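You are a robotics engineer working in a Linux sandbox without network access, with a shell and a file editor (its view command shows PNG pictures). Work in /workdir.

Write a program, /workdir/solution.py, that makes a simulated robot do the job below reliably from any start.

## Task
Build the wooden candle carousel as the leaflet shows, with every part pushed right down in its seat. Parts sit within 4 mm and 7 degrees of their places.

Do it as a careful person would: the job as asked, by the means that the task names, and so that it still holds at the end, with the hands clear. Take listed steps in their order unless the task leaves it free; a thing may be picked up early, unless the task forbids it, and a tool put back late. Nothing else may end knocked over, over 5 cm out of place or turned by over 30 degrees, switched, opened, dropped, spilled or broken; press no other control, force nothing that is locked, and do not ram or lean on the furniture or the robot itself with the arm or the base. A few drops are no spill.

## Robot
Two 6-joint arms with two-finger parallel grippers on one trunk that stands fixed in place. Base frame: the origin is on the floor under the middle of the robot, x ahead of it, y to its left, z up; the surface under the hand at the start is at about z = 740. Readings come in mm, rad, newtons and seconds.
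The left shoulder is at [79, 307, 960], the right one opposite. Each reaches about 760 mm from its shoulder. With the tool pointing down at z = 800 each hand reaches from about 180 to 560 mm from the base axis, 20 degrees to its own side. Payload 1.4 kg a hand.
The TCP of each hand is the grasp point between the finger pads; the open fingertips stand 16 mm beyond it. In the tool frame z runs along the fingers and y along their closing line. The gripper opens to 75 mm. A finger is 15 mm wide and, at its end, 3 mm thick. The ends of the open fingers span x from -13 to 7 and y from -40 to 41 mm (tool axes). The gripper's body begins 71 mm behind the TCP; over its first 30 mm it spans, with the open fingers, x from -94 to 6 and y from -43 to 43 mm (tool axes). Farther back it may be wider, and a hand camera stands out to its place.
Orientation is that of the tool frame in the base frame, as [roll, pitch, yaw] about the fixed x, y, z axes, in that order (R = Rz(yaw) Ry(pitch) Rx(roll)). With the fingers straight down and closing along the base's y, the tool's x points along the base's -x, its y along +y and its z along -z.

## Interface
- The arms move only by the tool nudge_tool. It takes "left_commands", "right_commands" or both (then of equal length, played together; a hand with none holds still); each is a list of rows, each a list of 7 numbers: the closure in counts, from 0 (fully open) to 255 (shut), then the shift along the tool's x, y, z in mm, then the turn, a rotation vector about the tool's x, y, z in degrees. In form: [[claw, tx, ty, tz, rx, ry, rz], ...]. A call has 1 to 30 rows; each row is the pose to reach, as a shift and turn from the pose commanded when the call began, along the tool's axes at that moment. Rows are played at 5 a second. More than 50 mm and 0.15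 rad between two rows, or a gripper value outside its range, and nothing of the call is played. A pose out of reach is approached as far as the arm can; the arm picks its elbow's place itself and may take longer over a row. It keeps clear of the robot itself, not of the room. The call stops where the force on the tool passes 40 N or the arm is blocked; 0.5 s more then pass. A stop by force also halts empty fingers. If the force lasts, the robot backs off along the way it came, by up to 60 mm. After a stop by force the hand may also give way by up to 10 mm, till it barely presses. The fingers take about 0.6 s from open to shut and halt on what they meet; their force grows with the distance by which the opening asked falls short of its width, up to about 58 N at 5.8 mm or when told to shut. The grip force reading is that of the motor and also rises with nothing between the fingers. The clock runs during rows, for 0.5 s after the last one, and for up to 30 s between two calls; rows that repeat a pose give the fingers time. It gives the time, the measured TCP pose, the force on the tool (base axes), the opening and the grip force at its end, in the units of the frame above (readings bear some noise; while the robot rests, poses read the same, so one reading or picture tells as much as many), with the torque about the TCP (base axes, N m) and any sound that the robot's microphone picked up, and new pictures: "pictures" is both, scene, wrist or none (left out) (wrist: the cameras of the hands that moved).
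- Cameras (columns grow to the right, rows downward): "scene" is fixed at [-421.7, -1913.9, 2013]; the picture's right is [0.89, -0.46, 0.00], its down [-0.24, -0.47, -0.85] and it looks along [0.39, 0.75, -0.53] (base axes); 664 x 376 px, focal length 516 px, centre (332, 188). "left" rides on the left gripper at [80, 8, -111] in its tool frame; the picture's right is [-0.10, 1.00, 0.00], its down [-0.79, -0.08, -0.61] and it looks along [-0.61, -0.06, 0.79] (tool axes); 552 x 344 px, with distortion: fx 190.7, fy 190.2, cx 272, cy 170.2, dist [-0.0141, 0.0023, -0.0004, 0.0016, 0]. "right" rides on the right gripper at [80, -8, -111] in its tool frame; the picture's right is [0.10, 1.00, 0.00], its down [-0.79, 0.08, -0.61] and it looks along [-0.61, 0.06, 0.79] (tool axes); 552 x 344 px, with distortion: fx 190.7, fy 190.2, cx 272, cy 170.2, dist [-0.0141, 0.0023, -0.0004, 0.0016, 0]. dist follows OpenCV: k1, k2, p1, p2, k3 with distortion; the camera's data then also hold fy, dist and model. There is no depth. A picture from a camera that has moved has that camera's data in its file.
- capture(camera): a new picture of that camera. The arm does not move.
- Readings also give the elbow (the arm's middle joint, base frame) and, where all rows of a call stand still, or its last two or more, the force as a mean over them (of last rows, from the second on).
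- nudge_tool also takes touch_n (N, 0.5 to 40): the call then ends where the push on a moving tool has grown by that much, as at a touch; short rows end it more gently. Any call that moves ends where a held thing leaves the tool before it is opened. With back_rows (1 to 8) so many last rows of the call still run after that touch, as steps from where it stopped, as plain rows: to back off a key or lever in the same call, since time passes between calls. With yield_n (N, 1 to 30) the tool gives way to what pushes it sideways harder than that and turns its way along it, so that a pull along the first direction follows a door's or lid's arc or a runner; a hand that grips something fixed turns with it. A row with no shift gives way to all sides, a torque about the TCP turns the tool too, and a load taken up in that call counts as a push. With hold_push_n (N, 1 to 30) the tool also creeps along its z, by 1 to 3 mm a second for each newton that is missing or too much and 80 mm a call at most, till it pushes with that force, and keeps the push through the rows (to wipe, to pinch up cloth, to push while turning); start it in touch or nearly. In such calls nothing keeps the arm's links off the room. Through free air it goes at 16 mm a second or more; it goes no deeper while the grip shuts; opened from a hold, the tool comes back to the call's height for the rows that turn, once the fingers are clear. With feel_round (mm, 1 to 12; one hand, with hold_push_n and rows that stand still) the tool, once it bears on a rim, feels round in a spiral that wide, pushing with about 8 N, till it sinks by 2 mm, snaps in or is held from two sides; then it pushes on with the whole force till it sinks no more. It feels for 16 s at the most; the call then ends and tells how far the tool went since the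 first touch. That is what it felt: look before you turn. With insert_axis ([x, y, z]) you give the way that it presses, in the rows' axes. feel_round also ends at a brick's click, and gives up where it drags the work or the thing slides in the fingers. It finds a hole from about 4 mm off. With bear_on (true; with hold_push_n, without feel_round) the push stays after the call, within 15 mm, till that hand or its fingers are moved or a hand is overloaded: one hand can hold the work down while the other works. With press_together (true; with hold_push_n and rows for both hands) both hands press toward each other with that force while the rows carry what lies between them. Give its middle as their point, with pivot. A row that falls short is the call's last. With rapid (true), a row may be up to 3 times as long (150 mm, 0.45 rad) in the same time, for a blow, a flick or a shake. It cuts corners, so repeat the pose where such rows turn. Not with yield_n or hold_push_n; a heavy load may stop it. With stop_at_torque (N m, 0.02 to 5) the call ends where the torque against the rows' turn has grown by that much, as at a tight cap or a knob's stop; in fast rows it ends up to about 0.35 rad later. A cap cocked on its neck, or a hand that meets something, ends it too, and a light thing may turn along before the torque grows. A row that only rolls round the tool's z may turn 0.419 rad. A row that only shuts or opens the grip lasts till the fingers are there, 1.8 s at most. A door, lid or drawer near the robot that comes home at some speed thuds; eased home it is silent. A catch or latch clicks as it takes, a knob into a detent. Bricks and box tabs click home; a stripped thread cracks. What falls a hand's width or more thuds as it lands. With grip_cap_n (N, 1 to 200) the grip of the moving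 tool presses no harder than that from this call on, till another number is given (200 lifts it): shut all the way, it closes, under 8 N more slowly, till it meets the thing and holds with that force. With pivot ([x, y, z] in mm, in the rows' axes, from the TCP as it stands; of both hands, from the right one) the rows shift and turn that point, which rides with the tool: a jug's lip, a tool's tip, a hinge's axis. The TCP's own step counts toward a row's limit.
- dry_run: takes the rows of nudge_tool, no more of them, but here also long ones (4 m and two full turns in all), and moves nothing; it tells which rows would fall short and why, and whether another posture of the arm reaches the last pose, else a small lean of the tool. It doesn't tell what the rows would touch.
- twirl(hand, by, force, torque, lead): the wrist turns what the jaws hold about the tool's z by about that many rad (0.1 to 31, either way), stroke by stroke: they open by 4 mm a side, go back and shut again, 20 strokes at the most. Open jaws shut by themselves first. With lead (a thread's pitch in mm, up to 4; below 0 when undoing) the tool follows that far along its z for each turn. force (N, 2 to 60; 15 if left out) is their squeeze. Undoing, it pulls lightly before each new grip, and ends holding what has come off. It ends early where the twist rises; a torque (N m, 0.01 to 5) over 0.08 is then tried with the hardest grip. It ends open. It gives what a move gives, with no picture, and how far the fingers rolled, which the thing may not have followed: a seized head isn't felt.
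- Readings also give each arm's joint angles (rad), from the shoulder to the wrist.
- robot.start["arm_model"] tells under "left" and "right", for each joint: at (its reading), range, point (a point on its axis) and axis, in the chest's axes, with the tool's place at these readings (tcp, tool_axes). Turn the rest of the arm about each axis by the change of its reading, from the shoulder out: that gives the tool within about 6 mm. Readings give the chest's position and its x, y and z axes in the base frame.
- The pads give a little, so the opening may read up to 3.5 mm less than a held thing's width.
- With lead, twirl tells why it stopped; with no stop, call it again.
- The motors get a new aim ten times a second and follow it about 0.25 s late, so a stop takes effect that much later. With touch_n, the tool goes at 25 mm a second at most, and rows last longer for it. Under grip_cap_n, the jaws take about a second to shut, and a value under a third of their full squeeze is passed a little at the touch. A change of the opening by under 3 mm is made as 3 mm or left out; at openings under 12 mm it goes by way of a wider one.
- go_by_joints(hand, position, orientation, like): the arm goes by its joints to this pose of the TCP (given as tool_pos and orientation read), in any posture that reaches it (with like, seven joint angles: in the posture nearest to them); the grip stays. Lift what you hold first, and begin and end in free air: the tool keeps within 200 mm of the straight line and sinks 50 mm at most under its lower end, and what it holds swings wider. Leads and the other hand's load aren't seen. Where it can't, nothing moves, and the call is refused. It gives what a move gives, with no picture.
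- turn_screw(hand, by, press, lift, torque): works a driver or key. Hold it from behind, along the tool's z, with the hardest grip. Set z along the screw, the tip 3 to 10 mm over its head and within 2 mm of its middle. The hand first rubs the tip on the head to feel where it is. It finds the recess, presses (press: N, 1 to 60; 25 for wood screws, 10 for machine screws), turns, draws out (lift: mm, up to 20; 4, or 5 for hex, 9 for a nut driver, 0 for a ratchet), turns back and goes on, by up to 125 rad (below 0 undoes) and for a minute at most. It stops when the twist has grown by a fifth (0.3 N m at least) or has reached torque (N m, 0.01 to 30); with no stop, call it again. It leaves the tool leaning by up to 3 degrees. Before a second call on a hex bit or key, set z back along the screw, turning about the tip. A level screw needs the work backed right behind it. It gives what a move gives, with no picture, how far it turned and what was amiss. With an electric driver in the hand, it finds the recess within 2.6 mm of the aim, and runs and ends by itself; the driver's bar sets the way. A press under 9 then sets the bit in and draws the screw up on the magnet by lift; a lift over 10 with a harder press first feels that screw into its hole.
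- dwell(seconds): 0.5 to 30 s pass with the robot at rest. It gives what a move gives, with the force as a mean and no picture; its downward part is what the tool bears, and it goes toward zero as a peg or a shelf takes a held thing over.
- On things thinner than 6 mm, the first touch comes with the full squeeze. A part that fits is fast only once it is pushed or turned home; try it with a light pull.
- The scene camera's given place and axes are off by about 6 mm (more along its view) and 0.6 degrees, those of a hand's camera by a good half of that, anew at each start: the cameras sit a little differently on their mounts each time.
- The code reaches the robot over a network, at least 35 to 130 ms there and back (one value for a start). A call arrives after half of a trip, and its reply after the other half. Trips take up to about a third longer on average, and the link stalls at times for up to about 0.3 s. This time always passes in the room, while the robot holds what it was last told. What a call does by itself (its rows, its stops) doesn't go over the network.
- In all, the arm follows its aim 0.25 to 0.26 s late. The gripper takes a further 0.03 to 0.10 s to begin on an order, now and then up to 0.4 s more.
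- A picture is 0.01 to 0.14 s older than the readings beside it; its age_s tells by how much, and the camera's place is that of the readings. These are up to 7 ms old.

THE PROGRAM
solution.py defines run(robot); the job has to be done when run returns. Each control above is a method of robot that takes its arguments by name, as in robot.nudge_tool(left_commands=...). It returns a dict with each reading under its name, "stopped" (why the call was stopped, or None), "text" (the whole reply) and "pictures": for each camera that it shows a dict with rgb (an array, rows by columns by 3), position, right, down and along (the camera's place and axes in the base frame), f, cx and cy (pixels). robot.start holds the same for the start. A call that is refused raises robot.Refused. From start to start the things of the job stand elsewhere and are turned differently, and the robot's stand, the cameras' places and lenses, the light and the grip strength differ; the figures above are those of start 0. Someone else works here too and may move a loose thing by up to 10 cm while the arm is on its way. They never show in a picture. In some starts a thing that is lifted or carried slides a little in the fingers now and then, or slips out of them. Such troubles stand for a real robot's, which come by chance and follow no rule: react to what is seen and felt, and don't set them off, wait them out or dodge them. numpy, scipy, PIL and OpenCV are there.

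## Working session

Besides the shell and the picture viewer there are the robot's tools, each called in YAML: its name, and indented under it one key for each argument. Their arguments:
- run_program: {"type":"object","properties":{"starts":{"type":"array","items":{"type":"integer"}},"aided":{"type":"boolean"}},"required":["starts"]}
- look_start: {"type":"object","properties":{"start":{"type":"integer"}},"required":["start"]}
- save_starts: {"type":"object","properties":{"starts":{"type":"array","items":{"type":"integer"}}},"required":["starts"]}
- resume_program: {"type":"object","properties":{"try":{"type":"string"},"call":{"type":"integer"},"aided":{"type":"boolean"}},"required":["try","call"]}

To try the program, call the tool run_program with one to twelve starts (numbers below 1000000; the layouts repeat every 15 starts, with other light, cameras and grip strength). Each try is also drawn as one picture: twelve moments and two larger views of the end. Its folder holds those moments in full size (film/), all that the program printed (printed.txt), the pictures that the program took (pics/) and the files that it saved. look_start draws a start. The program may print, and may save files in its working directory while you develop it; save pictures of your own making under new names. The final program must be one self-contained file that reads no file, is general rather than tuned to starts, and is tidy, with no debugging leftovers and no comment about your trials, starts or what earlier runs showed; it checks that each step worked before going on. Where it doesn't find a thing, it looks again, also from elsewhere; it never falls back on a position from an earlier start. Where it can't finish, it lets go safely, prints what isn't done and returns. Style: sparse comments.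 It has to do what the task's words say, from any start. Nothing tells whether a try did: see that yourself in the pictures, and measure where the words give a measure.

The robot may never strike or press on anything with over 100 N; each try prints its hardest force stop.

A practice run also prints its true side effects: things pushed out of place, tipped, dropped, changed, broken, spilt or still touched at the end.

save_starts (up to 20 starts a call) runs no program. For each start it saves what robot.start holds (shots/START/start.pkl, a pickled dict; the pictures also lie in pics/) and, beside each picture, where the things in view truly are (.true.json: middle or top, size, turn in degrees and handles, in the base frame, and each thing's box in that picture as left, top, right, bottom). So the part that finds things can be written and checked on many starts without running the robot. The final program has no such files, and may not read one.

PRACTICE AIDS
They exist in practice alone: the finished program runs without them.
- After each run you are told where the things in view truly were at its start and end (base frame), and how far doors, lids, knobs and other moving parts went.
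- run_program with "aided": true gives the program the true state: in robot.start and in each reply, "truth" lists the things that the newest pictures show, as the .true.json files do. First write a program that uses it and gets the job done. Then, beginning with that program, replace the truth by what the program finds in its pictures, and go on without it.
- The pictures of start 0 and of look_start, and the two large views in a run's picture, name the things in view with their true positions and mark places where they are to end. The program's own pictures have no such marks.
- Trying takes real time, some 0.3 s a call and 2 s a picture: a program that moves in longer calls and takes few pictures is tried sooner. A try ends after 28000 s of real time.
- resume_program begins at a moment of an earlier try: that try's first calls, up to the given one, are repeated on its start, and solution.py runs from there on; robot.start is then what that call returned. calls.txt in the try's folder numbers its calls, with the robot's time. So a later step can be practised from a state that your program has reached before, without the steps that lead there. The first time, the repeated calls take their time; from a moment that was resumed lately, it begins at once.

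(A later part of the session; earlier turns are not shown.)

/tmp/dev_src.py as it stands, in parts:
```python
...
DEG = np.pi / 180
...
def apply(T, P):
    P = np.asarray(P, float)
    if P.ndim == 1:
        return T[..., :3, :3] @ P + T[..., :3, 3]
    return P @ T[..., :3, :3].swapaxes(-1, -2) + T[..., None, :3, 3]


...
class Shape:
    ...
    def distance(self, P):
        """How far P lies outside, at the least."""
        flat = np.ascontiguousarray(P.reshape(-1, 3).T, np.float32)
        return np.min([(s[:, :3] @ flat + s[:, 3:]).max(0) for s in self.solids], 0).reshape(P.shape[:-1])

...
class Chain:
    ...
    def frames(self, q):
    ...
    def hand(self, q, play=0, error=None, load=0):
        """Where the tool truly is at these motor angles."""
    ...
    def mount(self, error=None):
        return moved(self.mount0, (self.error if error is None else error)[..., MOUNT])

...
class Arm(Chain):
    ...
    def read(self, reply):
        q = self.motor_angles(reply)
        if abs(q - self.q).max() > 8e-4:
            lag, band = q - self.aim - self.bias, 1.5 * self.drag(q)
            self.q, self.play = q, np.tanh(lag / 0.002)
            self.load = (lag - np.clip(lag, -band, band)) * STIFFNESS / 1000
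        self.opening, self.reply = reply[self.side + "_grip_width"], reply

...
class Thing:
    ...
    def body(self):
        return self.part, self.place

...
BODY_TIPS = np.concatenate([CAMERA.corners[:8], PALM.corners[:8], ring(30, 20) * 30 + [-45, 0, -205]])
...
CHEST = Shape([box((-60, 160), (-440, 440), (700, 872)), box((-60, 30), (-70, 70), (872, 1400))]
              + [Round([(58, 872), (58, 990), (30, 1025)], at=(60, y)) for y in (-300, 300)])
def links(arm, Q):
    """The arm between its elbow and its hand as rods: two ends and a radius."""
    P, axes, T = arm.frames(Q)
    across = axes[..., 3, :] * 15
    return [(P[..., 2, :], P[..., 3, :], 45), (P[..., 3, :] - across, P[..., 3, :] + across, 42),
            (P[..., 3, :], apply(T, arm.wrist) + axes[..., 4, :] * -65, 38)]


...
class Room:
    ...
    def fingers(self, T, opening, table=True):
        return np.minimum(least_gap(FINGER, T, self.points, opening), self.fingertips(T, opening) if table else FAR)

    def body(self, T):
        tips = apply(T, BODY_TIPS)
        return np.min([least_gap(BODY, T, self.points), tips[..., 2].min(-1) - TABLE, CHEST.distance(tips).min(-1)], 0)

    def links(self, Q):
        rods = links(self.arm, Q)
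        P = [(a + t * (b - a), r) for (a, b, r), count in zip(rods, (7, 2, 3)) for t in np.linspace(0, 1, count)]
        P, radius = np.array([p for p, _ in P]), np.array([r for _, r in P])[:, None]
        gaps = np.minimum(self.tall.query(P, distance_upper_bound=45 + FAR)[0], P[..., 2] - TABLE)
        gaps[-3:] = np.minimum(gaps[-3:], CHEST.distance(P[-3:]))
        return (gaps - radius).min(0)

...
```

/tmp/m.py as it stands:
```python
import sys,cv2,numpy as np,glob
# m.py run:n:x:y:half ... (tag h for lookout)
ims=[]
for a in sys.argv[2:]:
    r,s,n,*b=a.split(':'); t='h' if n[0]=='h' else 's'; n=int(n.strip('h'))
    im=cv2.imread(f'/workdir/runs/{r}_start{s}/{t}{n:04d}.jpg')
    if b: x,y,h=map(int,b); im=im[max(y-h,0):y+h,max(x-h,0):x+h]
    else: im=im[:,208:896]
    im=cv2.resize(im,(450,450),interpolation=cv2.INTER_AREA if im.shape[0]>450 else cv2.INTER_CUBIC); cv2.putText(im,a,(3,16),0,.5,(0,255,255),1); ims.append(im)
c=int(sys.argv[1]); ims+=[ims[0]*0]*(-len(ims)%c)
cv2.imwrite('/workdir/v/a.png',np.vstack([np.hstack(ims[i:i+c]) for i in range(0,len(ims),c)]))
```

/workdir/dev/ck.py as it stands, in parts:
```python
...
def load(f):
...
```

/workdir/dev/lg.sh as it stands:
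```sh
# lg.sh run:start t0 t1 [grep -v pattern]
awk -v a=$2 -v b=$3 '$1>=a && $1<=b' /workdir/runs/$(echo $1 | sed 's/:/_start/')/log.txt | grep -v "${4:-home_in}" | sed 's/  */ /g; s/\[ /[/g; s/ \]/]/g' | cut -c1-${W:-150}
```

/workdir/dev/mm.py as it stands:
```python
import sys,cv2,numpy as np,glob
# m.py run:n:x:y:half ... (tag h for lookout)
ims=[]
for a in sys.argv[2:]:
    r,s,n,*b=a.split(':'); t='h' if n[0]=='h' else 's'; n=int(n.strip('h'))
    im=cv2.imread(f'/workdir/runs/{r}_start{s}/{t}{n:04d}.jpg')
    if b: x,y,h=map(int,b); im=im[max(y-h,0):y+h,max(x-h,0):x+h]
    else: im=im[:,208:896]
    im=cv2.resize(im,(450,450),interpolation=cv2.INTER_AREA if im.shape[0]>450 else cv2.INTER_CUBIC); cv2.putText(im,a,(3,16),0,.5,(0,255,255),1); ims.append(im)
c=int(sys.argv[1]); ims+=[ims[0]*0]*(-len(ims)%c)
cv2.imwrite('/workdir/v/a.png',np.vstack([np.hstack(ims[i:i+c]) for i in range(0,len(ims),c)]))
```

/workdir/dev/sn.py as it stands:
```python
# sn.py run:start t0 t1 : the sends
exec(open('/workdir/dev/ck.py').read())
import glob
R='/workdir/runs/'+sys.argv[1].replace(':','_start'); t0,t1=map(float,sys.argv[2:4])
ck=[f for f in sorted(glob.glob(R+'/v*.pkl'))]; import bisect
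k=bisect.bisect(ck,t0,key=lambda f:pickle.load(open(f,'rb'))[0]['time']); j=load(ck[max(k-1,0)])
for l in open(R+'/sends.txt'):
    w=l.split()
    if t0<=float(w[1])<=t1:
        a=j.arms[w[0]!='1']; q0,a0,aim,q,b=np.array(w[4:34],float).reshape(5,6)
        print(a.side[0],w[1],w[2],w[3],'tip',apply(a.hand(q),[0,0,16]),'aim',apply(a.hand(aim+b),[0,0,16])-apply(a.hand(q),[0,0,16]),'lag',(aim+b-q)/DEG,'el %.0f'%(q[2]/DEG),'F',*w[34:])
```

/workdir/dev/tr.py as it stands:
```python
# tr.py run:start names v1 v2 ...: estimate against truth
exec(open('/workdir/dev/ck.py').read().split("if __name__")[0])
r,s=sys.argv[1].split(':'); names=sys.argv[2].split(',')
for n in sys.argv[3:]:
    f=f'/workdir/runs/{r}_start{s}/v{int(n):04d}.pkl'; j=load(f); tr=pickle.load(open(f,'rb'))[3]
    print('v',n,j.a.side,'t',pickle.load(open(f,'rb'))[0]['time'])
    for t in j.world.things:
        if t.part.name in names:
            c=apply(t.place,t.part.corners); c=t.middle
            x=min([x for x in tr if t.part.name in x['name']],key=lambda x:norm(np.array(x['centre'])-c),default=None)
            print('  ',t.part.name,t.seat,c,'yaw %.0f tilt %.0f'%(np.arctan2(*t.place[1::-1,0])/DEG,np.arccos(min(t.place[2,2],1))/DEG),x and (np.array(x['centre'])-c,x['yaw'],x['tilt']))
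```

```bash
cd /workdir; export OMP_NUM_THREADS=1 OPENBLAS_NUM_THREADS=1; W=130 sh dev/lg.sh 036:12 1305 1350 'home_in'; W=130 sh dev/lg.sh 036:12 1745 1750 'home_in'; W=130 sh dev/lg.sh 036:12 945 995 'home_in'
```

```text
1305.2 see#160 v264 boar 0.67 vane* 0.50
1313.8 see#161 v265 boar 0.57 vane 0.59
1313.8 ## ck 23 cpu 209 real 2383 rss 236 353
1313.8 direct right c1.2 w9 at [12. 0. 16.] tilt 33->29 from [253. -422. 754.] to [345. -184. 928.]
1313.8 grasp vane right c1.2 w9 at [12. 0. 16.] tilt 33->29 from [253. -422. 754.] to [345. -184. 928.]
1317.8 see#162 v266 boar 0.55 vane 0.47
1317.8 look for vane [284.4 -450.9 746.9]
1317.8 found 0 0.49 [361.5 -386.3 768.1]
1322.1 see#163 v267 vane 0.52
1322.1 found 1 0.53 [285. -452.1 747.6]
1322.1 see#164 v267 vane 0.50
1322.1 TROUBLE Trouble('a thing had to be looked for')
1322.1 ## ck 24 cpu 213 real 2399 rss 200 353
1325.9 ## ck 25 cpu 213 real 2404 rss 153 353
1325.9 direct right c1.1 w9 at [9. 0. 13.] tilt 34->29 from [253. -422. 755.] to [345. -184. 928.]
1325.9 grasp vane right c1.1 w9 at [9. 0. 13.] tilt 34->29 from [253. -422. 755.] to [345. -184. 928.]
1328.7 see#165 v268 boar 0.55 vane 0.48
1330.6 see#166 v269 boar 0.48 vane 0.01
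1330.6 look for vane [283.9 -451.1 747.7]
1330.6 found 0 0.65 [213.8 -438.8 751.6]
1330.6 see#167 v269 vane 0.65
1330.6 TROUBLE Trouble('a thing had to be looked for')
1330.6 ## ck 26 cpu 215 real 2414 rss 201 353
1333.8 ## ck 27 cpu 215 real 2417 rss 153 353
1333.8 direct none
1333.8 spun none
1333.8 fetch right c5.9 w16 at [16. -11. 7.] tilt 30->39 from [400. -650. 746.] to [486. -343. 758.]
1333.8 grasp vane right c5.9 w16 at [16. -11. 7.] tilt 30->39 from [400. -650. 746.] to [486. -343. 758.]
1341.3 see#168 v270 boar 0.52 vane 0.45
1341.3 look for vane [435.7 -673.4 752.3]
1341.3 found 0 0.47 [434.7 -672.4 753.8]
1348.0 see#169 v271 vane 0.53
1348.0 TROUBLE Trouble('a thing had to be looked for')
1348.0 ## ck 28 cpu 223 real 2442 rss 204 353
1349.8 ## ck 29 cpu 223 real 2444 rss 153 353
1349.8 direct none
1349.8 spun none
1349.8 fetch right c2.2 w15 at [17. -1. 9.] tilt 25->25 from [266. 69. 755.] to [320. 113. 754.]
1349.8 grasp vane right c2.2 w15 at [17. -1. 9.] tilt 25->25 from [266. 69. 755.] to [320. 113. 754.]
1745.9 at grasp [0. 0.4 0.9 0.1 -0.3 -0.7]
1748.1 width 12.0 of 17.9
1749.8 see#223 v341 vane* 0.15
1749.8 in hand [0.4 0.8 -0.4 29.2 15.5 -0.6] 12.0
1749.8 TROUBLE Trouble("the thing isn't in the hand as it should be")
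1749.8 ## ck 39 cpu 277 real 3196 rss 216 353
1749.8 END cpu 277
 946.9 see#109 v195,196 base 0.49 cand 0.63
 946.9 released [-0.1 0. -0.3] [-0. 0.7 -0.] Fz -5.5 w 30.7
 946.9 ## ck 13 cpu 163 real 1741 rss 236 353
 946.9 grasp vane right c3.9 w18 at [15. -8. 13.] tilt 42->28 from [492. -394. 753.] to [479. -550. 754.]
 962.7 see#110 v197 boar 0.74 cros 0.69 vane 0.55 vane 0.56
 964.4 see#111 v198 boar 0.66 cros 0.66 vane 0.53 vane 0.54
 969.4 at grasp [0.6 -0.5 0.4 -0.2 0. 0.]
 971.4 width 9.0 of 17.8
 973.0 see#112 v199 vane* 0.48
 973.0 in hand [20.3 8.8 6.4 -60.1 88.2 12.9] 9.0
 973.0 TROUBLE Trouble('no place to set it down')
 973.0 ## ck 14 cpu 168 real 1778 rss 204 353
 975.1 see#113 v200 vane* 0.54
 975.1 TROUBLE Trouble('no place to set it down')
 975.1 ## ck 15 cpu 168 real 1782 rss 172 353
 977.3 see#114 v201 vane* 0.55
 977.3 set down vane [291.8 99. 757.1] 39.7
 983.4 see#115 v202 rack 0.74 vane* 0.48
 991.8 see#116 v203 rack 0.75 vane 0.05
 991.8 look for vane [242.2 87.6 751.4]
 991.8 found 0 0.63 [271.6 110.7 748.3]
 991.8 see#117 v203 vane 0.63
 991.8 TROUBLE Trouble('a thing had to be looked for')
 991.8 ## ck 16 cpu 170 real 1811 rss 212 353
 994.9 ## ck 17 cpu 170 real 1814 rss 146 353
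 994.9 direct right c2.5 w24 at [26. 0. 19.] tilt 23->22 from [556. -472. 739.] to [324. -181. 881.]
 994.9 grasp crossbar right c2.5 w24 at [26. 0. 19.] tilt 23->22 from [556. -472. 739.] to [324. -181. 881.]
```

```bash
cd /workdir; export OMP_NUM_THREADS=1 OPENBLAS_NUM_THREADS=1; python3 dev/mm.py 3 036:12:162 036:12:165 036:12:167 036:12:111:552:400:200 036:12:112:552:400:200 036:12:223:552:400:200; python3 dev/tr.py 036:12 vane 268 269 | sed 's/array//g; s/  */ /g'
```

```text
v 268 right t 1328.7
 vane None [ 284. -451.1 748.2] yaw -45 tilt 33 (([10. , -2.9, -1.2]), -44.0, 32)
 vane None [271.6 111. 748.3] yaw 81 tilt 33 (([10.4, -3. , -1.3]), 81.0, 32)
 vane None [ 635.1 -476.5 747.3] yaw -101 tilt 34 (([ 8.9, -2.5, -0.3]), -101.0, 32)
 vane 1 [ 369.5 -132.1 925.6] yaw 46 tilt 6 (([ 9.5, -2.9, -0.6]), 46.0, 6)
 vane None [ 607.5 -608.5 747.9] yaw -116 tilt 30 (([ 9.5, -4.5, -0.9]), -116.0, 32)
 vane None [ 436.8 -671.1 751.5] yaw -33 tilt 90 (([ 9.2, -4.9, -0.5]), -35.0, 86)
v 269 right t 1330.6
 vane None [ 284. -451. 747.7] yaw -45 tilt 32 (([-61. , 9. , 3.3]), -52.0, 86)
 vane None [271.6 111. 748.3] yaw 81 tilt 33 (([10.4, -3. , -1.3]), 81.0, 32)
 vane None [ 635.1 -476.5 747.3] yaw -101 tilt 34 (([ 8.9, -2.5, -0.3]), -101.0, 32)
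 vane 1 [ 369.5 -132.1 925.6] yaw 46 tilt 6 (([ 9.5, -2.9, -0.6]), 46.0, 6)
 vane None [ 607.5 -608.5 747.9] yaw -116 tilt 30 (([ 9.5, -4.5, -0.9]), -116.0, 32)
 vane None [ 436.8 -671.1 751.5] yaw -33 tilt 90 (([ 9.2, -4.9, -0.5]), -35.0, 86)
```

View /workdir/v/a.png

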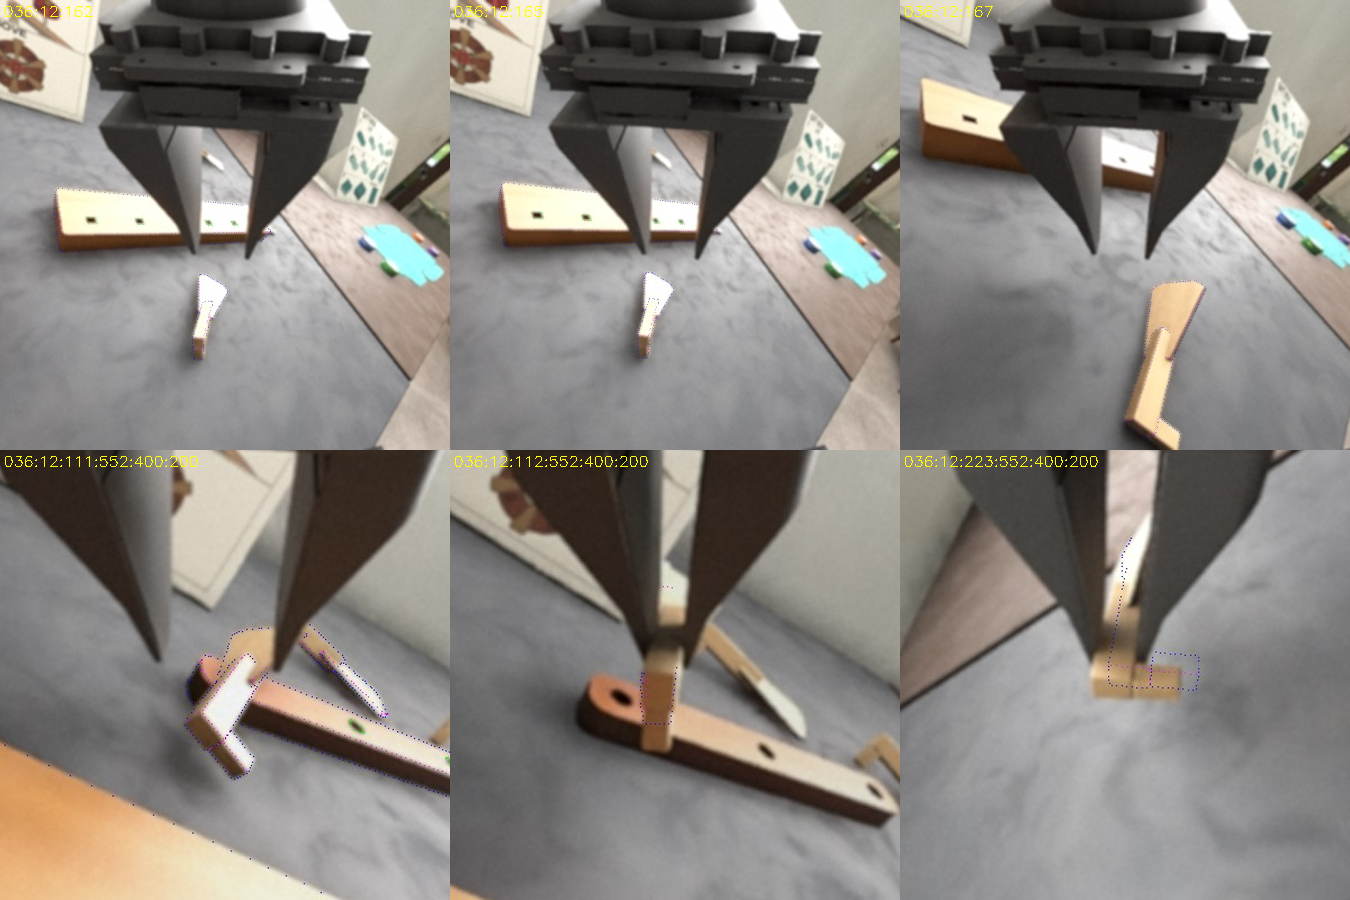

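```bash
cd /workdir; W=130 sh dev/lg.sh 036:14 735 775 'home_in\|## ck'; echo; W=130 sh dev/lg.sh 036:14 1120 1150 'home_in\|## ck'; echo;  W=130 sh dev/lg.sh 036:14 1740 2200 'home_in\|see#\|homed\|  seen\|## ck\|at grasp\|lookout\|sunk\|pressed\|eased\|resync\|grasp '
```

```text
 740.9 at grasp [-0. -0.8 -0.6 0.2 -0.1 -0.1]
 743.5 width 12.7 of 13.7
 745.1 see#85 v155 cand* 0.76
 745.1 in hand [1.2 -1.2 1.7 -3.7 -3.8 -0.5] 12.7
 745.1 seat candle [502.6 -187.8 760.1] 1.2
 750.3 see#86 v156 base 0.72 cand* 0.74 spin 0.77 pill 0.59 pill 0.69 turn 0.75 cand 0.67 tree 0.74 tree 0.77 tree 0.80
 752.2 lookout 4579 50 c4.3 hid 0.0 d240 el14 az-101
 761.5 see#87 v157,158 base 0.65 cand* 0.72
 761.5 TROUBLE Stopped('out of reach')
 763.7 see#88 v159 cand* 0.70
 763.7 seat candle [504.1 -187.4 760.2] 1.5
 774.9 see#89 v160 base 0.68 cand* 0.72 spin 0.72 pill 0.54 pill 0.64 turn 0.76 tree 0.76 tree 0.88

1121.3 homed [-4.6 0.7 -0.8] [6.4 -12.2 -7.5] Fz 0.2 w 23.1
1121.3 see#127 v223,224 base 0.76 cros* 0.76 spin 0.65 pill 0.63 pill 0.61
1121.3 seen [-2.5 1.7 -0.7] [6.3 -12.4 -7.3] Fz 0.2 w 23.1
1123.8 resync right [-0.1 -2.4 3.6 -2.5 1. 1.] [18.7 27.9 75.9 59.1 62.9 -55.8]
1134.7 homed [-3.2 1.6 5.] [5.5 -10.6 -6.3] Fz -0.0 w 23.1
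1136.2 sunk [-7. 5. -6.3] [4.8 -9.8 -7.1] Fz 1.0 w 23.1
1137.6 sunk [-10.4 7.6 -14.5] [4.3 -9.7 -7.6] Fz -0.6 w 23.1
1138.6 see#128 v225,226 base 0.68 cros* 0.72 spin 0.59 pill 0.63 pill 0.60
1138.6 entered? [-2.7 1.6 -14.1] [4.3 -10.9 -8.4] Fz -0.5 w 23.1
1141.1 TROUBLE Stopped('the arm fell short')
1142.8 see#129 v227 cros* 0.75
1146.3 seat crossbar [453. -130.9 880.4] 0.3

1746.7 width 12.1 of 16.1
1748.4 in hand [0.6 -0.3 -0.1 0.4 15.7 -0.8] 12.0
1748.4 set down vane [294.6 -489.5 758.5] -3.7
1762.4 direct right c1.6 w9 at [18. 0. 16.] tilt 51->26 from [287. -485. 753.] to [446. -148. 930.]
1771.8 look for vane [244.7 -484.2 746.5]
1771.8 found 0 0.46 [295.3 -402.8 756.3]
1781.0 found 1 0.52 [365.6 -497.5 765.7]
1781.0 TROUBLE Trouble('a thing had to be looked for')
1784.3 direct none
1784.3 spun none
1784.3 fetch right c6.1 w16 at [14. -11. 7.] tilt 15->50 from [403. -670. 746.] to [298. -616. 758.]
1801.5 width 12.1 of 16.0
1803.1 in hand [6.6 2.5 -0.8 -0.9 15.5 1.7] 12.1
1803.1 set down vane [304.6 -580.8 758.5] 3.0
1816.2 direct right c2.3 w9 at [19. 0. 17.] tilt 40->11 from [302. -576. 754.] to [445. -148. 930.]
1837.5 width 9.0 of 9.5
1839.2 in hand [1.7 0. -1.2 -0.2 0.6 -0.4] 9.0
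1839.2 seat vane [445.5 -147.7 929.6] 0.1
1843.9 turned turntable 52.71 -0.0
1867.9 entered? [-0.7 0.2 -9.4] [-0.1 2.3 0.] Fz 0.0 w 9.0
1876.0 direct right c5.0 w9 at [17. 0. 18.] tilt 39->3 from [365. -532. 758.] to [466. -142. 928.]
1890.4 look for vane [375.2 -491. 763.]
1890.4 found 0 0.54 [368.9 -482.7 764.4]
1893.9 found 1 0.45 [378.7 -497.7 759.5]
1903.7 found 2 0.45 [367.5 -387. 765.8]
1923.3 found 3 0.39 [374.3 -492.7 769.9]
1923.3 TROUBLE Trouble('a thing had to be looked for')
1931.8 direct none
1931.8 spun none
1931.8 fetch right c9.0 w18 at [19. 9. 8.] tilt 42->61 from [380. -450. 765.] to [597. -438. 765.]
1951.3 look for vane [383.7 -495.3 756.7]
1951.3 found 0 0.45 [369.6 -389.2 771.2]
1987.6 TROUBLE Trouble('a thing had to be looked for')
1989.5 direct none
1989.5 spun none
1989.5 fetch none
2007.5 look for vane [391.7 -483.8 753.4]
2007.5 found 0 0.51 [280.9 -407.3 764.]
2018.7 found 1 0.58 [290.1 -399.7 757.4]
2018.7 direct right c4.4 w9 at [22. 0. 14.] tilt 18->3 from [333. -399. 755.] to [466. -142. 928.]
2038.5 width 8.8 of 9.5
2040.1 in hand [1.6 0.8 11.1 -3.6 4.5 1.] 8.8
2040.1 TROUBLE Unfit()
2042.1 set down vane [320.4 -367.2 754.5] 0.7
2055.7 direct right c4.4 w9 at [22. 0. 14.] tilt 11->3 from [314. -369. 750.] to [466. -142. 929.]
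2067.4 width 9.1 of 9.5
2069.0 in hand [3.2 -1. 11.6 4.6 0.1 0.6] 8.8
2069.0 seat vane [466. -141.7 928.8] 1.7
2103.2 entered? [-0.3 1.2 -10.1] [-0.6 1.9 -0.] Fz 0.1 w 8.8
2109.8 REPLY ['heard: thud']
2111.4 turned hub 6.88 0.51
2111.4 look for vane [495.5 -171.4 937.3]
2133.1 found 2 0.52 [453.4 -239.7 766.1]
2133.1 TROUBLE Trouble('it has left its seat')
2144.1 direct right c3.6 w9 at [12. 0. 16.] tilt 42->33 from [455. -282. 759.] to [466. -145. 932.]
2147.1 look for vane [453.4 -239.7 766.1]
2147.1 found 0 0.52 [546.2 -177. 762.7]
2159.1 found 1 0.4 [536. -161.8 769.5]
2171.8 found 2 0.38 [503. -154.7 789.9]
2171.8 found 3 0.46 [524.2 -132. 769.1]
2171.8 TROUBLE Trouble('a thing had to be looked for')
2171.8 END cpu 341
```

```bash
cd /workdir; export OMP_NUM_THREADS=1 OPENBLAS_NUM_THREADS=1; W=130 sh dev/lg.sh 036:14 1060 1122 'home_in\|## ck'; W=130 sh dev/lg.sh 036:14 1748 1782 'home_in\|## ck'; W=130 sh dev/lg.sh 036:14 2050 2112 'home_in\|## ck\|homed\|  seen'
```

```text
1061.0 sunk [-0.8 0.1 2.6] [2. -6.6 -2.5] Fz 3.4 w 23.1
1062.4 sunk [-0.6 -1.3 2.5] [2.2 -7. -2.9] Fz 4.7 w 23.1
1063.4 see#123 v215,216 base 0.78 cros* 0.78 spin 0.74 pill 0.64 pill 0.59
1063.4 entered? [-2.8 0.4 3.3] [2. -7.5 -3.1] Fz 0.2 w 23.1
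1066.7 resync right [-0.1 -1.3 2.2 -0.9 1. 0.4] [19. 28. 76. 60.1 63. -56.2]
1077.5 homed [-7.8 2.9 7.9] [0.9 -6.2 -3.5] Fz -0.7 w 23.1
1077.5 see#124 v217,218 base 0.76 cros* 0.74 spin 0.72 pill 0.61 pill 0.59
1077.5 seen [-5.8 4.5 7.8] [0.9 -6.2 -3.4] Fz -0.7 w 23.1
1079.5 resync right [-0. -1.4 2.1 -1. 1. 0.4] [18.7 28. 75.9 60.1 63. -56.5]
1090.4 homed [-0.8 1.1 4.5] [2. -6.6 -2.2] Fz -0.7 w 23.1
1090.4 see#125 v219,220 base 0.78 cros* 0.78 spin 0.71 pill 0.61 pill 0.58
1090.4 seen [-1.5 0.7 4.5] [2.1 -6.5 -2.3] Fz -0.7 w 23.1
1092.4 resync right [-0. -1.6 2.5 -1.4 0.9 0.7] [18.8 27.7 76.3 59.6 62.9 -56.2]
1103.3 homed [-1.4 -0.5 4.8] [2.3 -7.1 -3.] Fz -0.4 w 23.1
1104.7 sunk [-0.6 -4.5 3.9] [2.8 -8.1 -3.3] Fz 3.5 w 23.1
1106.1 sunk [2.1 -8. 3.8] [3.1 -9. -3.6] Fz 4.7 w 23.1
1107.2 see#126 v221,222 base 0.77 cros* 0.77 spin 0.78 pill 0.63 pill 0.60
1107.2 entered? [-0.7 -4.9 4.3] [3. -9.2 -4.1] Fz 0.3 w 23.1
1110.5 resync right [-0.1 -2.2 3.6 -2.7 1. 1.] [19.1 27.9 76.1 58.6 63.1 -55.7]
1121.3 homed [-4.6 0.7 -0.8] [6.4 -12.2 -7.5] Fz 0.2 w 23.1
1121.3 see#127 v223,224 base 0.76 cros* 0.76 spin 0.65 pill 0.63 pill 0.61
1121.3 seen [-2.5 1.7 -0.7] [6.3 -12.4 -7.3] Fz 0.2 w 23.1
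1748.4 see#209 v348 vane* 0.65
1748.4 in hand [0.6 -0.3 -0.1 0.4 15.7 -0.8] 12.0
1748.4 set down vane [294.6 -489.5 758.5] -3.7
1753.8 see#210 v349 boar 0.62 vane* 0.71
1762.4 see#211 v350 boar 0.68 vane 0.59
1762.4 direct right c1.6 w9 at [18. 0. 16.] tilt 51->26 from [287. -485. 753.] to [446. -148. 930.]
1762.4 grasp vane right c1.6 w9 at [18. 0. 16.] tilt 51->26 from [287. -485. 753.] to [446. -148. 930.]
1770.0 see#212 v351 boar 0.63 vane 0.67
1771.8 see#213 v352 boar 0.56 vane 0.06
1771.8 look for vane [244.7 -484.2 746.5]
1771.8 found 0 0.46 [295.3 -402.8 756.3]
1781.0 see#214 v353 vane 0.01
1781.0 found 1 0.52 [365.6 -497.5 765.7]
1781.0 see#215 v353 vane 0.51
1781.0 TROUBLE Trouble('a thing had to be looked for')
2055.7 see#248 v390 boar 0.67 vane 0.54
2055.7 direct right c4.4 w9 at [22. 0. 14.] tilt 11->3 from [314. -369. 750.] to [466. -142. 929.]
2055.7 grasp vane right c4.4 w9 at [22. 0. 14.] tilt 11->3 from [314. -369. 750.] to [466. -142. 929.]
2057.9 see#249 v391 boar 0.63 vane 0.59
2059.8 see#250 v392 boar 0.55 vane 0.66
2064.9 at grasp [0.6 0. 0.2 -0.2 -0. -0.1]
2067.4 width 9.1 of 9.5
2069.0 see#251 v393 vane* 0.68
2069.0 in hand [3.2 -1. 11.6 4.6 0.1 0.6] 8.8
2069.0 seat vane [466. -141.7 928.8] 1.7
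2074.1 see#252 v394 base 0.77 vane* 0.70 cros 0.69 pill 0.51 pill 0.48 turn 0.77 vane 0.77 vane 0.76 vane 0.76 vane 0.79 tree 0.78
2075.8 lookout 3374 46 c6.9 hid 0.2 d333 el41 az118
2084.2 see#253 v395,396 base 0.69 vane* 0.68 hub 0.64 vane 0.76 vane 0.69 vane 0.79 vane 0.75 vane 0.81
2095.4 see#254 v397,398 base 0.73 vane* 0.69 hub 0.62 vane 0.77 vane 0.69 vane 0.77 vane 0.73 vane 0.81
2100.7 sunk [-0.2 -0. -3.3] [-0.3 1.2 -0.] Fz 2.2 w 8.8
2102.2 sunk [0.4 0.7 -10.3] [-0.7 2.1 0.] Fz 1.4 w 8.8
2103.2 see#255 v399,400 base 0.69 vane* 0.70 hub 0.60 vane 0.74 vane 0.69 vane 0.78 vane 0.70 vane 0.82
2103.2 entered? [-0.3 1.2 -10.1] [-0.6 1.9 -0.] Fz 0.1 w 8.8
2105.6 pressed [-0.3 1.1 -1.9] [-0.1 -0. -0.2] Fz 2.9 w 8.8
2106.6 see#256 v401,402 base 0.73 vane* 0.71 hub 0.50 vane 0.75 vane 0.65 vane 0.73 vane 0.67 vane 0.79
2106.6 eased [0.2 0.8 -0.4] [-3.6 -3. -0.8] Fz 0.2 w 8.8
2109.8 REPLY ['heard: thud']
2111.4 turned hub 6.88 0.51
2111.4 see#257 v403,404 base 0.71 hub 0.55 vane 0.12 vane 0.78 vane 0.70 vane 0.76 vane 0.74 vane 0.78
2111.4 look for vane [495.5 -171.4 937.3]
```

```bash
cd /workdir; export OMP_NUM_THREADS=1 OPENBLAS_NUM_THREADS=1; python3 dev/mm.py 3 036:14:125 036:14:h125 036:14:215 036:14:250:552:400:200 036:14:251:552:400:200 036:14:h256; python3 dev/tr.py 036:14 vane 353 392 393 401 | sed 's/array//g; s/  */ /g' | grep -v 'vane [0-5]'
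```

```text
v 353 right t 1781.0
 vane None [ 244.7 -484.2 746.5] yaw 177 tilt 32 (([52.3, 98.2, 4.5]), 177.0, 165)
 vane None [ 394.6 -627.9 750.7] yaw 98 tilt 86 (([5.4, 0.9, 0.3]), 98.0, 86)
v 392 right t 2059.8
 vane None [ 278.1 -391.1 751.3] yaw -146 tilt 12 (([ 7.9, 2.1, -0.3]), -145.0, 165)
v 393 right t 2069.0
 vane None [ 277.5 -389.2 783.6] yaw -147 tilt 10 (([ 8.5, 2.2, -2.6]), -147.0, 165)
v 401 left t 2106.6
 vane None [ 496.9 -173.3 932. ] yaw -44 tilt 3 (([ 7.1, -1.7, 9. ]), -45.0, 176)
```

View /workdir/v/a.png

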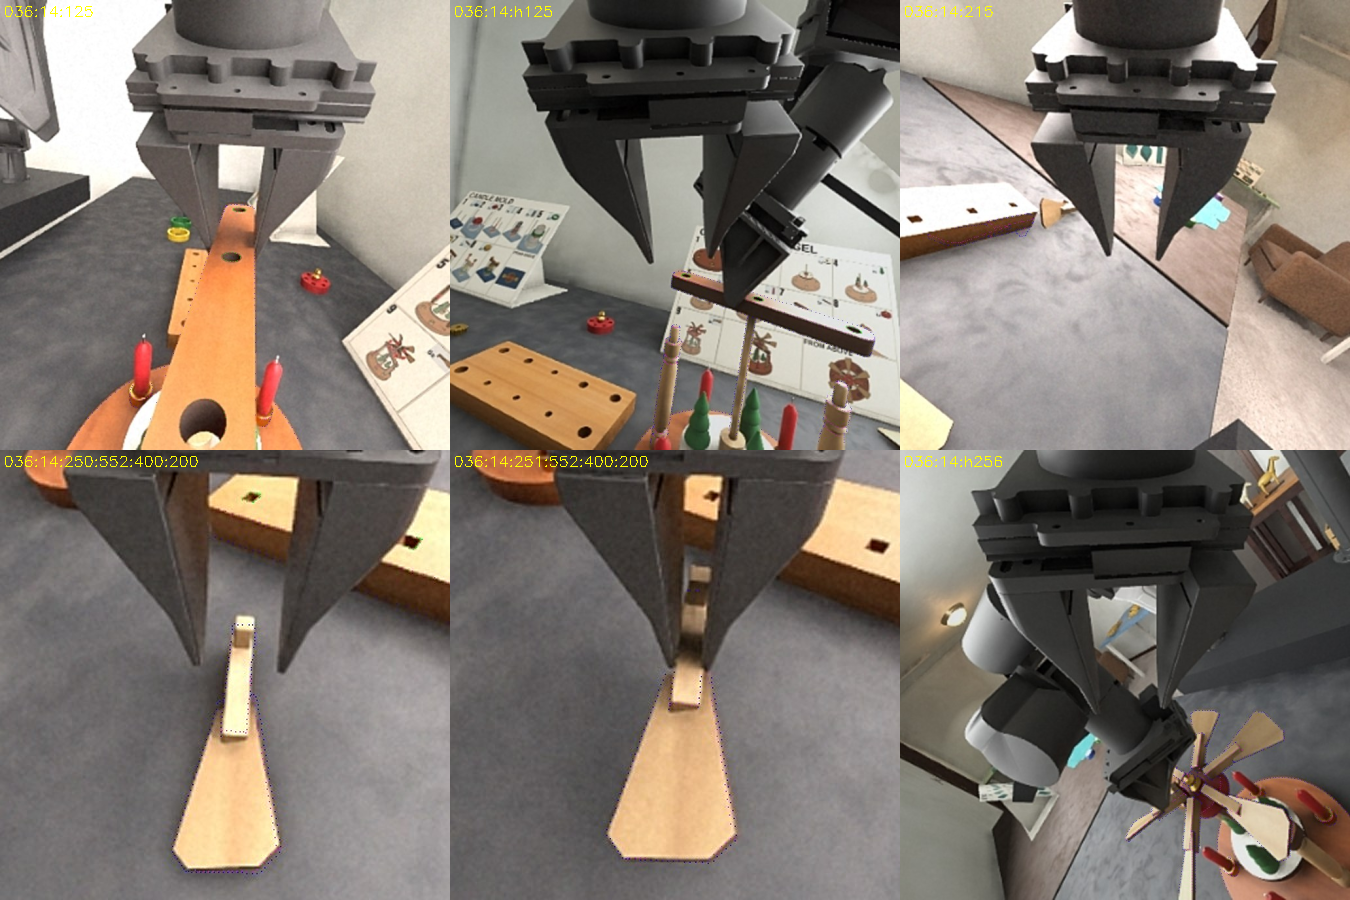

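```bash
cd /workdir; export OMP_NUM_THREADS=1 OPENBLAS_NUM_THREADS=1; W=130 sh dev/lg.sh 036:14 1000 1062 '## ck'; python3 dev/sn.py 036:14 1040 1070 | cat | cut -c1-200; cat > /tmp/a.py <<'E'
exec(open('/workdir/dev/ck.py').read())
j=load('/workdir/runs/036_start14/v0220.pkl')
for a in j.arms:
    room=j.room(a); Q=a.q[None]; T=a.hand(Q)
    print(a.side,a.q/DEG,T[0,:3,3],'fing',room.fingers(T,a.opening),'body',room.body(T),'links',room.links(Q),'chest',CHEST.distance(apply(T,BODY_TIPS)).min(), a.low/DEG,a.high/DEG)
    P,ax,_=a.frames(a.q); print(P.round(), apply(T[0],a.wrist), 'cam',(T[0]@a.mount())[:3,3])
E
python3 /tmp/a.py | cat
```

```text
1004.0 home_in 8 [0. 0. -1.6 0. -1.7 0.] 13.11
1004.0 homed [-1.9 0.1 11.] [-0.4 -0.1 -0.5] Fz 3.5 w 23.1
1004.0 see#119 v207,208 base 0.73 cros* 0.73 spin 0.64 pill 0.62 pill 0.64
1004.0 seen [-2.1 0.6 10.8] [-0.4 0.1 -0.4] Fz 3.5 w 23.1
1014.2 home_in 8 [0. 0. -2.3 0. -2.2 0.] 13.67
1014.2 homed [-2.7 0.5 10.5] [-0.4 0.2 -0.5] Fz 3.3 w 23.1
1015.5 sunk [-4.3 3.3 5.6] [-0.9 0.7 -0.4] Fz 4.6 w 23.1
1016.9 sunk [-4.1 3.3 4.3] [-0.9 0.7 -0.5] Fz 5.6 w 23.1
1017.9 see#120 v209,210 base 0.77 cros* 0.76 spin 0.72 pill 0.69 pill 0.59
1017.9 entered? [-5.9 5.4 14.1] [-0.8 -0.3 -0.9] Fz 3.1 w 23.1
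1019.6 resync right [0.1 -2. 0.6 -0.3 0.3 -0.] [19.2 25.1 74.9 62.4 63.4 -56.1]
1022.6 resync right [0.1 -0.6 0. 1.5 1. 0.5] [19.1 28.4 74.2 62.6 63. -56.3]
1033.4 home_in 8 [0. 0. -7.7 0. -2.1 0.] 17.56
1033.4 homed [-5.2 5.4 8.3] [-1.3 0.7 -0.6] Fz 2.5 w 23.1
1033.4 see#121 v211,212 base 0.77 cros* 0.74 spin 0.71 pill 0.65 pill 0.56
1033.4 seen [-4.9 6.7 8.5] [-1.2 0.9 0.2] Fz 2.5 w 23.1
1035.5 resync right [-0.1 -0.9 1.5 -0.2 0.8 0.1] [18.9 28.1 75.8 60.4 63. -56.]
1046.6 home_in 8 [0. 0. 0. -2.7 -1.5 0.] 4.58
1046.6 homed [-2.7 1.7 3.5] [1.1 -4.3 -1.3] Fz -0.3 w 23.1
1046.6 see#122 v213,214 base 0.74 cros* 0.77 spin 0.60 pill 0.66 pill 0.57
1046.6 seen [-4.1 1.8 3.6] [1.1 -4.2 -1.8] Fz -0.3 w 23.1
1048.6 resync right [0.1 -1.2 2.1 -0.8 0.8 0.4] [19.3 28. 76.1 60. 63. -56.2]
1059.5 home_in 8 [0. 0. 0. -2.9 -1.3 0.] 4.33
1059.5 homed [-3.1 1.7 3.5] [1.8 -6. -2.5] Fz -0.3 w 23.1
1061.0 sunk [-0.8 0.1 2.6] [2. -6.6 -2.5] Fz 3.4 w 23.1
r 1040.2 2 step tip [ 456.9 -107.6  938.6] aim [3.7 4.3 1.4] lag [ 0.1  0.7 -1.1 -0.1 -0.7 -0.2] el 79 F 4.5 1.2 1.9
r 1041.2 2 step tip [ 456.7 -107.3  938.6] aim [3.6 4.9 2. ] lag [ 0.   0.3 -0.5 -0.7 -1.   0. ] el 79 F 3.6 0.7 2.5
r 1042.2 2 step tip [ 456.5 -107.2  938.9] aim [3.8 4.5 1.7] lag [-0.   0.5 -0.7 -0.5 -1.  -0. ] el 80 F 3.7 1.2 1.7
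r 1043.4 2 step tip [ 456.3 -106.7  938.7] aim [4.3 3.4 1.9] lag [-0.1  0.6 -0.9 -0.3 -0.8 -0.3] el 81 F 4.1 1.2 1.4
r 1044.6 2 step tip [ 456.8 -107.   939.1] aim [4.5 2.2 1. ] lag [ 0.   0.6 -0.9 -0.3 -0.2 -0.2] el 82 F 7.2 1.6 2.5
r 1045.6 2 step tip [ 456.9 -107.   939.2] aim [3.7 3.8 1.8] lag [ 0.   0.5 -0.8 -0.3 -0.7 -0.2] el 83 F 3.5 1.0 1.2
r 1046.6 2 step tip [ 456.5 -107.3  939. ] aim [4.  4.5 2.2] lag [ 0.   0.5 -0.8 -0.5 -0.9  0. ] el 84 F 3.4 0.2 0.3
r 1048.6 3 follow tip [ 453.9 -107.1  937.8] aim [ 3.1  5.7 -3.4] lag [ 0.1  2.2 -2.5  1.3 -1.2 -0.7] el 76 F -6.8 -1.6 -3.1
r 1050.2 3 follow tip [ 454.6 -107.1  938.3] aim [ 3.2  4.  -3.8] lag [-0.1  2.2 -2.5  1.4 -1.2 -0.8] el 76 F -1.0 -0.8 -0.3
r 1051.3 2 step tip [ 457.3 -106.1  938.7] aim [3.7 4.  1.7] lag [ 0.   0.8 -1.3  0.2 -0.8 -0.4] el 77 F 4.8 0.5 1.5
r 1052.3 2 step tip [ 456.6 -105.9  938.6] aim [4.1 4.4 1.9] lag [-0.   0.8 -1.3  0.  -1.  -0.4] el 79 F 4.0 0.8 1.7
r 1053.3 2 step tip [ 457.2 -105.9  938.9] aim [3.7 4.  1.5] lag [ 0.   0.7 -1.1 -0.1 -0.8 -0.1] el 80 F 4.2 1.3 1.9
r 1054.4 2 step tip [ 456.6 -105.8  938.8] aim [4.2 4.2 2. ] lag [-0.   0.8 -1.4  0.2 -0.9 -0.4] el 81 F 2.4 0.6 1.1
r 1055.4 2 step tip [ 457.5 -106.   939.3] aim [3.4 4.1 1.4] lag [ 0.1  0.7 -1.1 -0.  -0.7 -0.1] el 82 F 5.5 1.8 2.2
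r 1056.5 2 step tip [ 456.5 -105.9  939. ] aim [4.2 4.5 2.4] lag [-0.   0.6 -1.  -0.3 -1.   0. ] el 83 F 3.8 0.1 0.4
r 1057.5 2 step tip [ 456.5 -105.5  939.2] aim [4.5 3.3 1.8] lag [-0.1  0.8 -1.3  0.1 -0.7 -0.3] el 84 F 3.8 0.2 1.8
r 1058.5 2 step tip [ 457.  -106.1  939.1] aim [4.7 2.5 1.6] lag [-0.   0.8 -1.3  0.1 -0.3 -0.2] el 86 F 3.4 1.6 1.1
r 1059.5 2 step tip [ 456.7 -106.3  939.3] aim [4.1 4.2 2. ] lag [ 0.   0.6 -1.  -0.2 -0.7 -0.3] el 87 F 3.8 1.1 1.0
r 1061.0 4 lower tip [ 458.8 -105.3  938.2] aim [ -2.7  -1.4 -12.8] lag [-0.1  1.9 -0.4  1.  -0.1 -0.2] el 87 F 3.6 0.9 5.2
r 1062.4 4 lower tip [ 460.2 -104.9  937.9] aim [ -2.3  -0.9 -16.9] lag [ 0.   2.5 -0.5  0.9 -0.1 -0.3] el 88 F 1.4 0.5 4.8
r 1063.4 2 relax tip [ 458.1 -106.1  939.1] aim [ 2.   1.2 -1.2] lag [-0.   0.9 -1.   0.5 -0.2 -0.2] el 89 F 3.6 0.3 3.0
r 1065.2 2 follow tip [ 457.5 -107.4  948.4] aim [0.6 1.5 3.1] lag [ 0.1  0.4 -1.3  1.1 -0.3 -0.1] el 89 F 3.5 0.6 0.6
r 1066.7 4 follow tip [ 454.6 -109.   938.1] aim [ 3.7  3.9 -3.7] lag [-0.2  2.3 -2.7  1.5 -1.3 -0.8] el 76 F -7.6 -1.3 -2.8
r 1068.4 3 follow tip [ 454.7 -108.7  938.3] aim [ 2.8  5.3 -3.9] lag [ 0.1  2.3 -2.5  1.4 -1.2 -0.8] el 76 F -4.9 0.3 -2.8
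r 1069.4 2 step tip [ 456.2 -107.4  933.8] aim [4.  6.1 7.2] lag [-0.   0.5 -2.   0.7 -1.4 -0.3] el 78 F 2.6 0.3 -1.5
left [ 66.9  29.4  68.2  63.5 139.   86.2] [ 330.2  -82.1 1003.6] fing [30.] body [30.] links [134.2] chest 129.27338 [-148.  -88.    2.  -88.    2. -118.] [173. 118. 175.  88. 178. 118.]
[[  60.  300.  919.]
 [  68.  282.  960.]
 [ 119.  162. 1190.]
 [ 217.  -68. 1217.]
 [ 241. -125. 1160.]
 [ 254.  -87. 1125.]] [ 226.8  -88.3 1140.9] cam [ 203.8 -120.8 1012.1]
right [ 18.8  21.5  86.7  48.1  62.9 -54.4] [ 456.  -116.1  953.9] fing [15.4] body [22.2] links [255.4] chest 236.5859 [-148.  -88.    2.  -88.    2. -118.] [173. 118. 175.  88. 178. 118.]
[[  60. -300.  919.]
 [  79. -293.  960.]
 [ 170. -262. 1206.]
 [ 408. -181. 1186.]
 [ 471. -160. 1134.]
 [ 443. -152. 1090.]] [ 429.9 -166.8 1116.3] cam [ 433.2 -246.1 1005.9]
```

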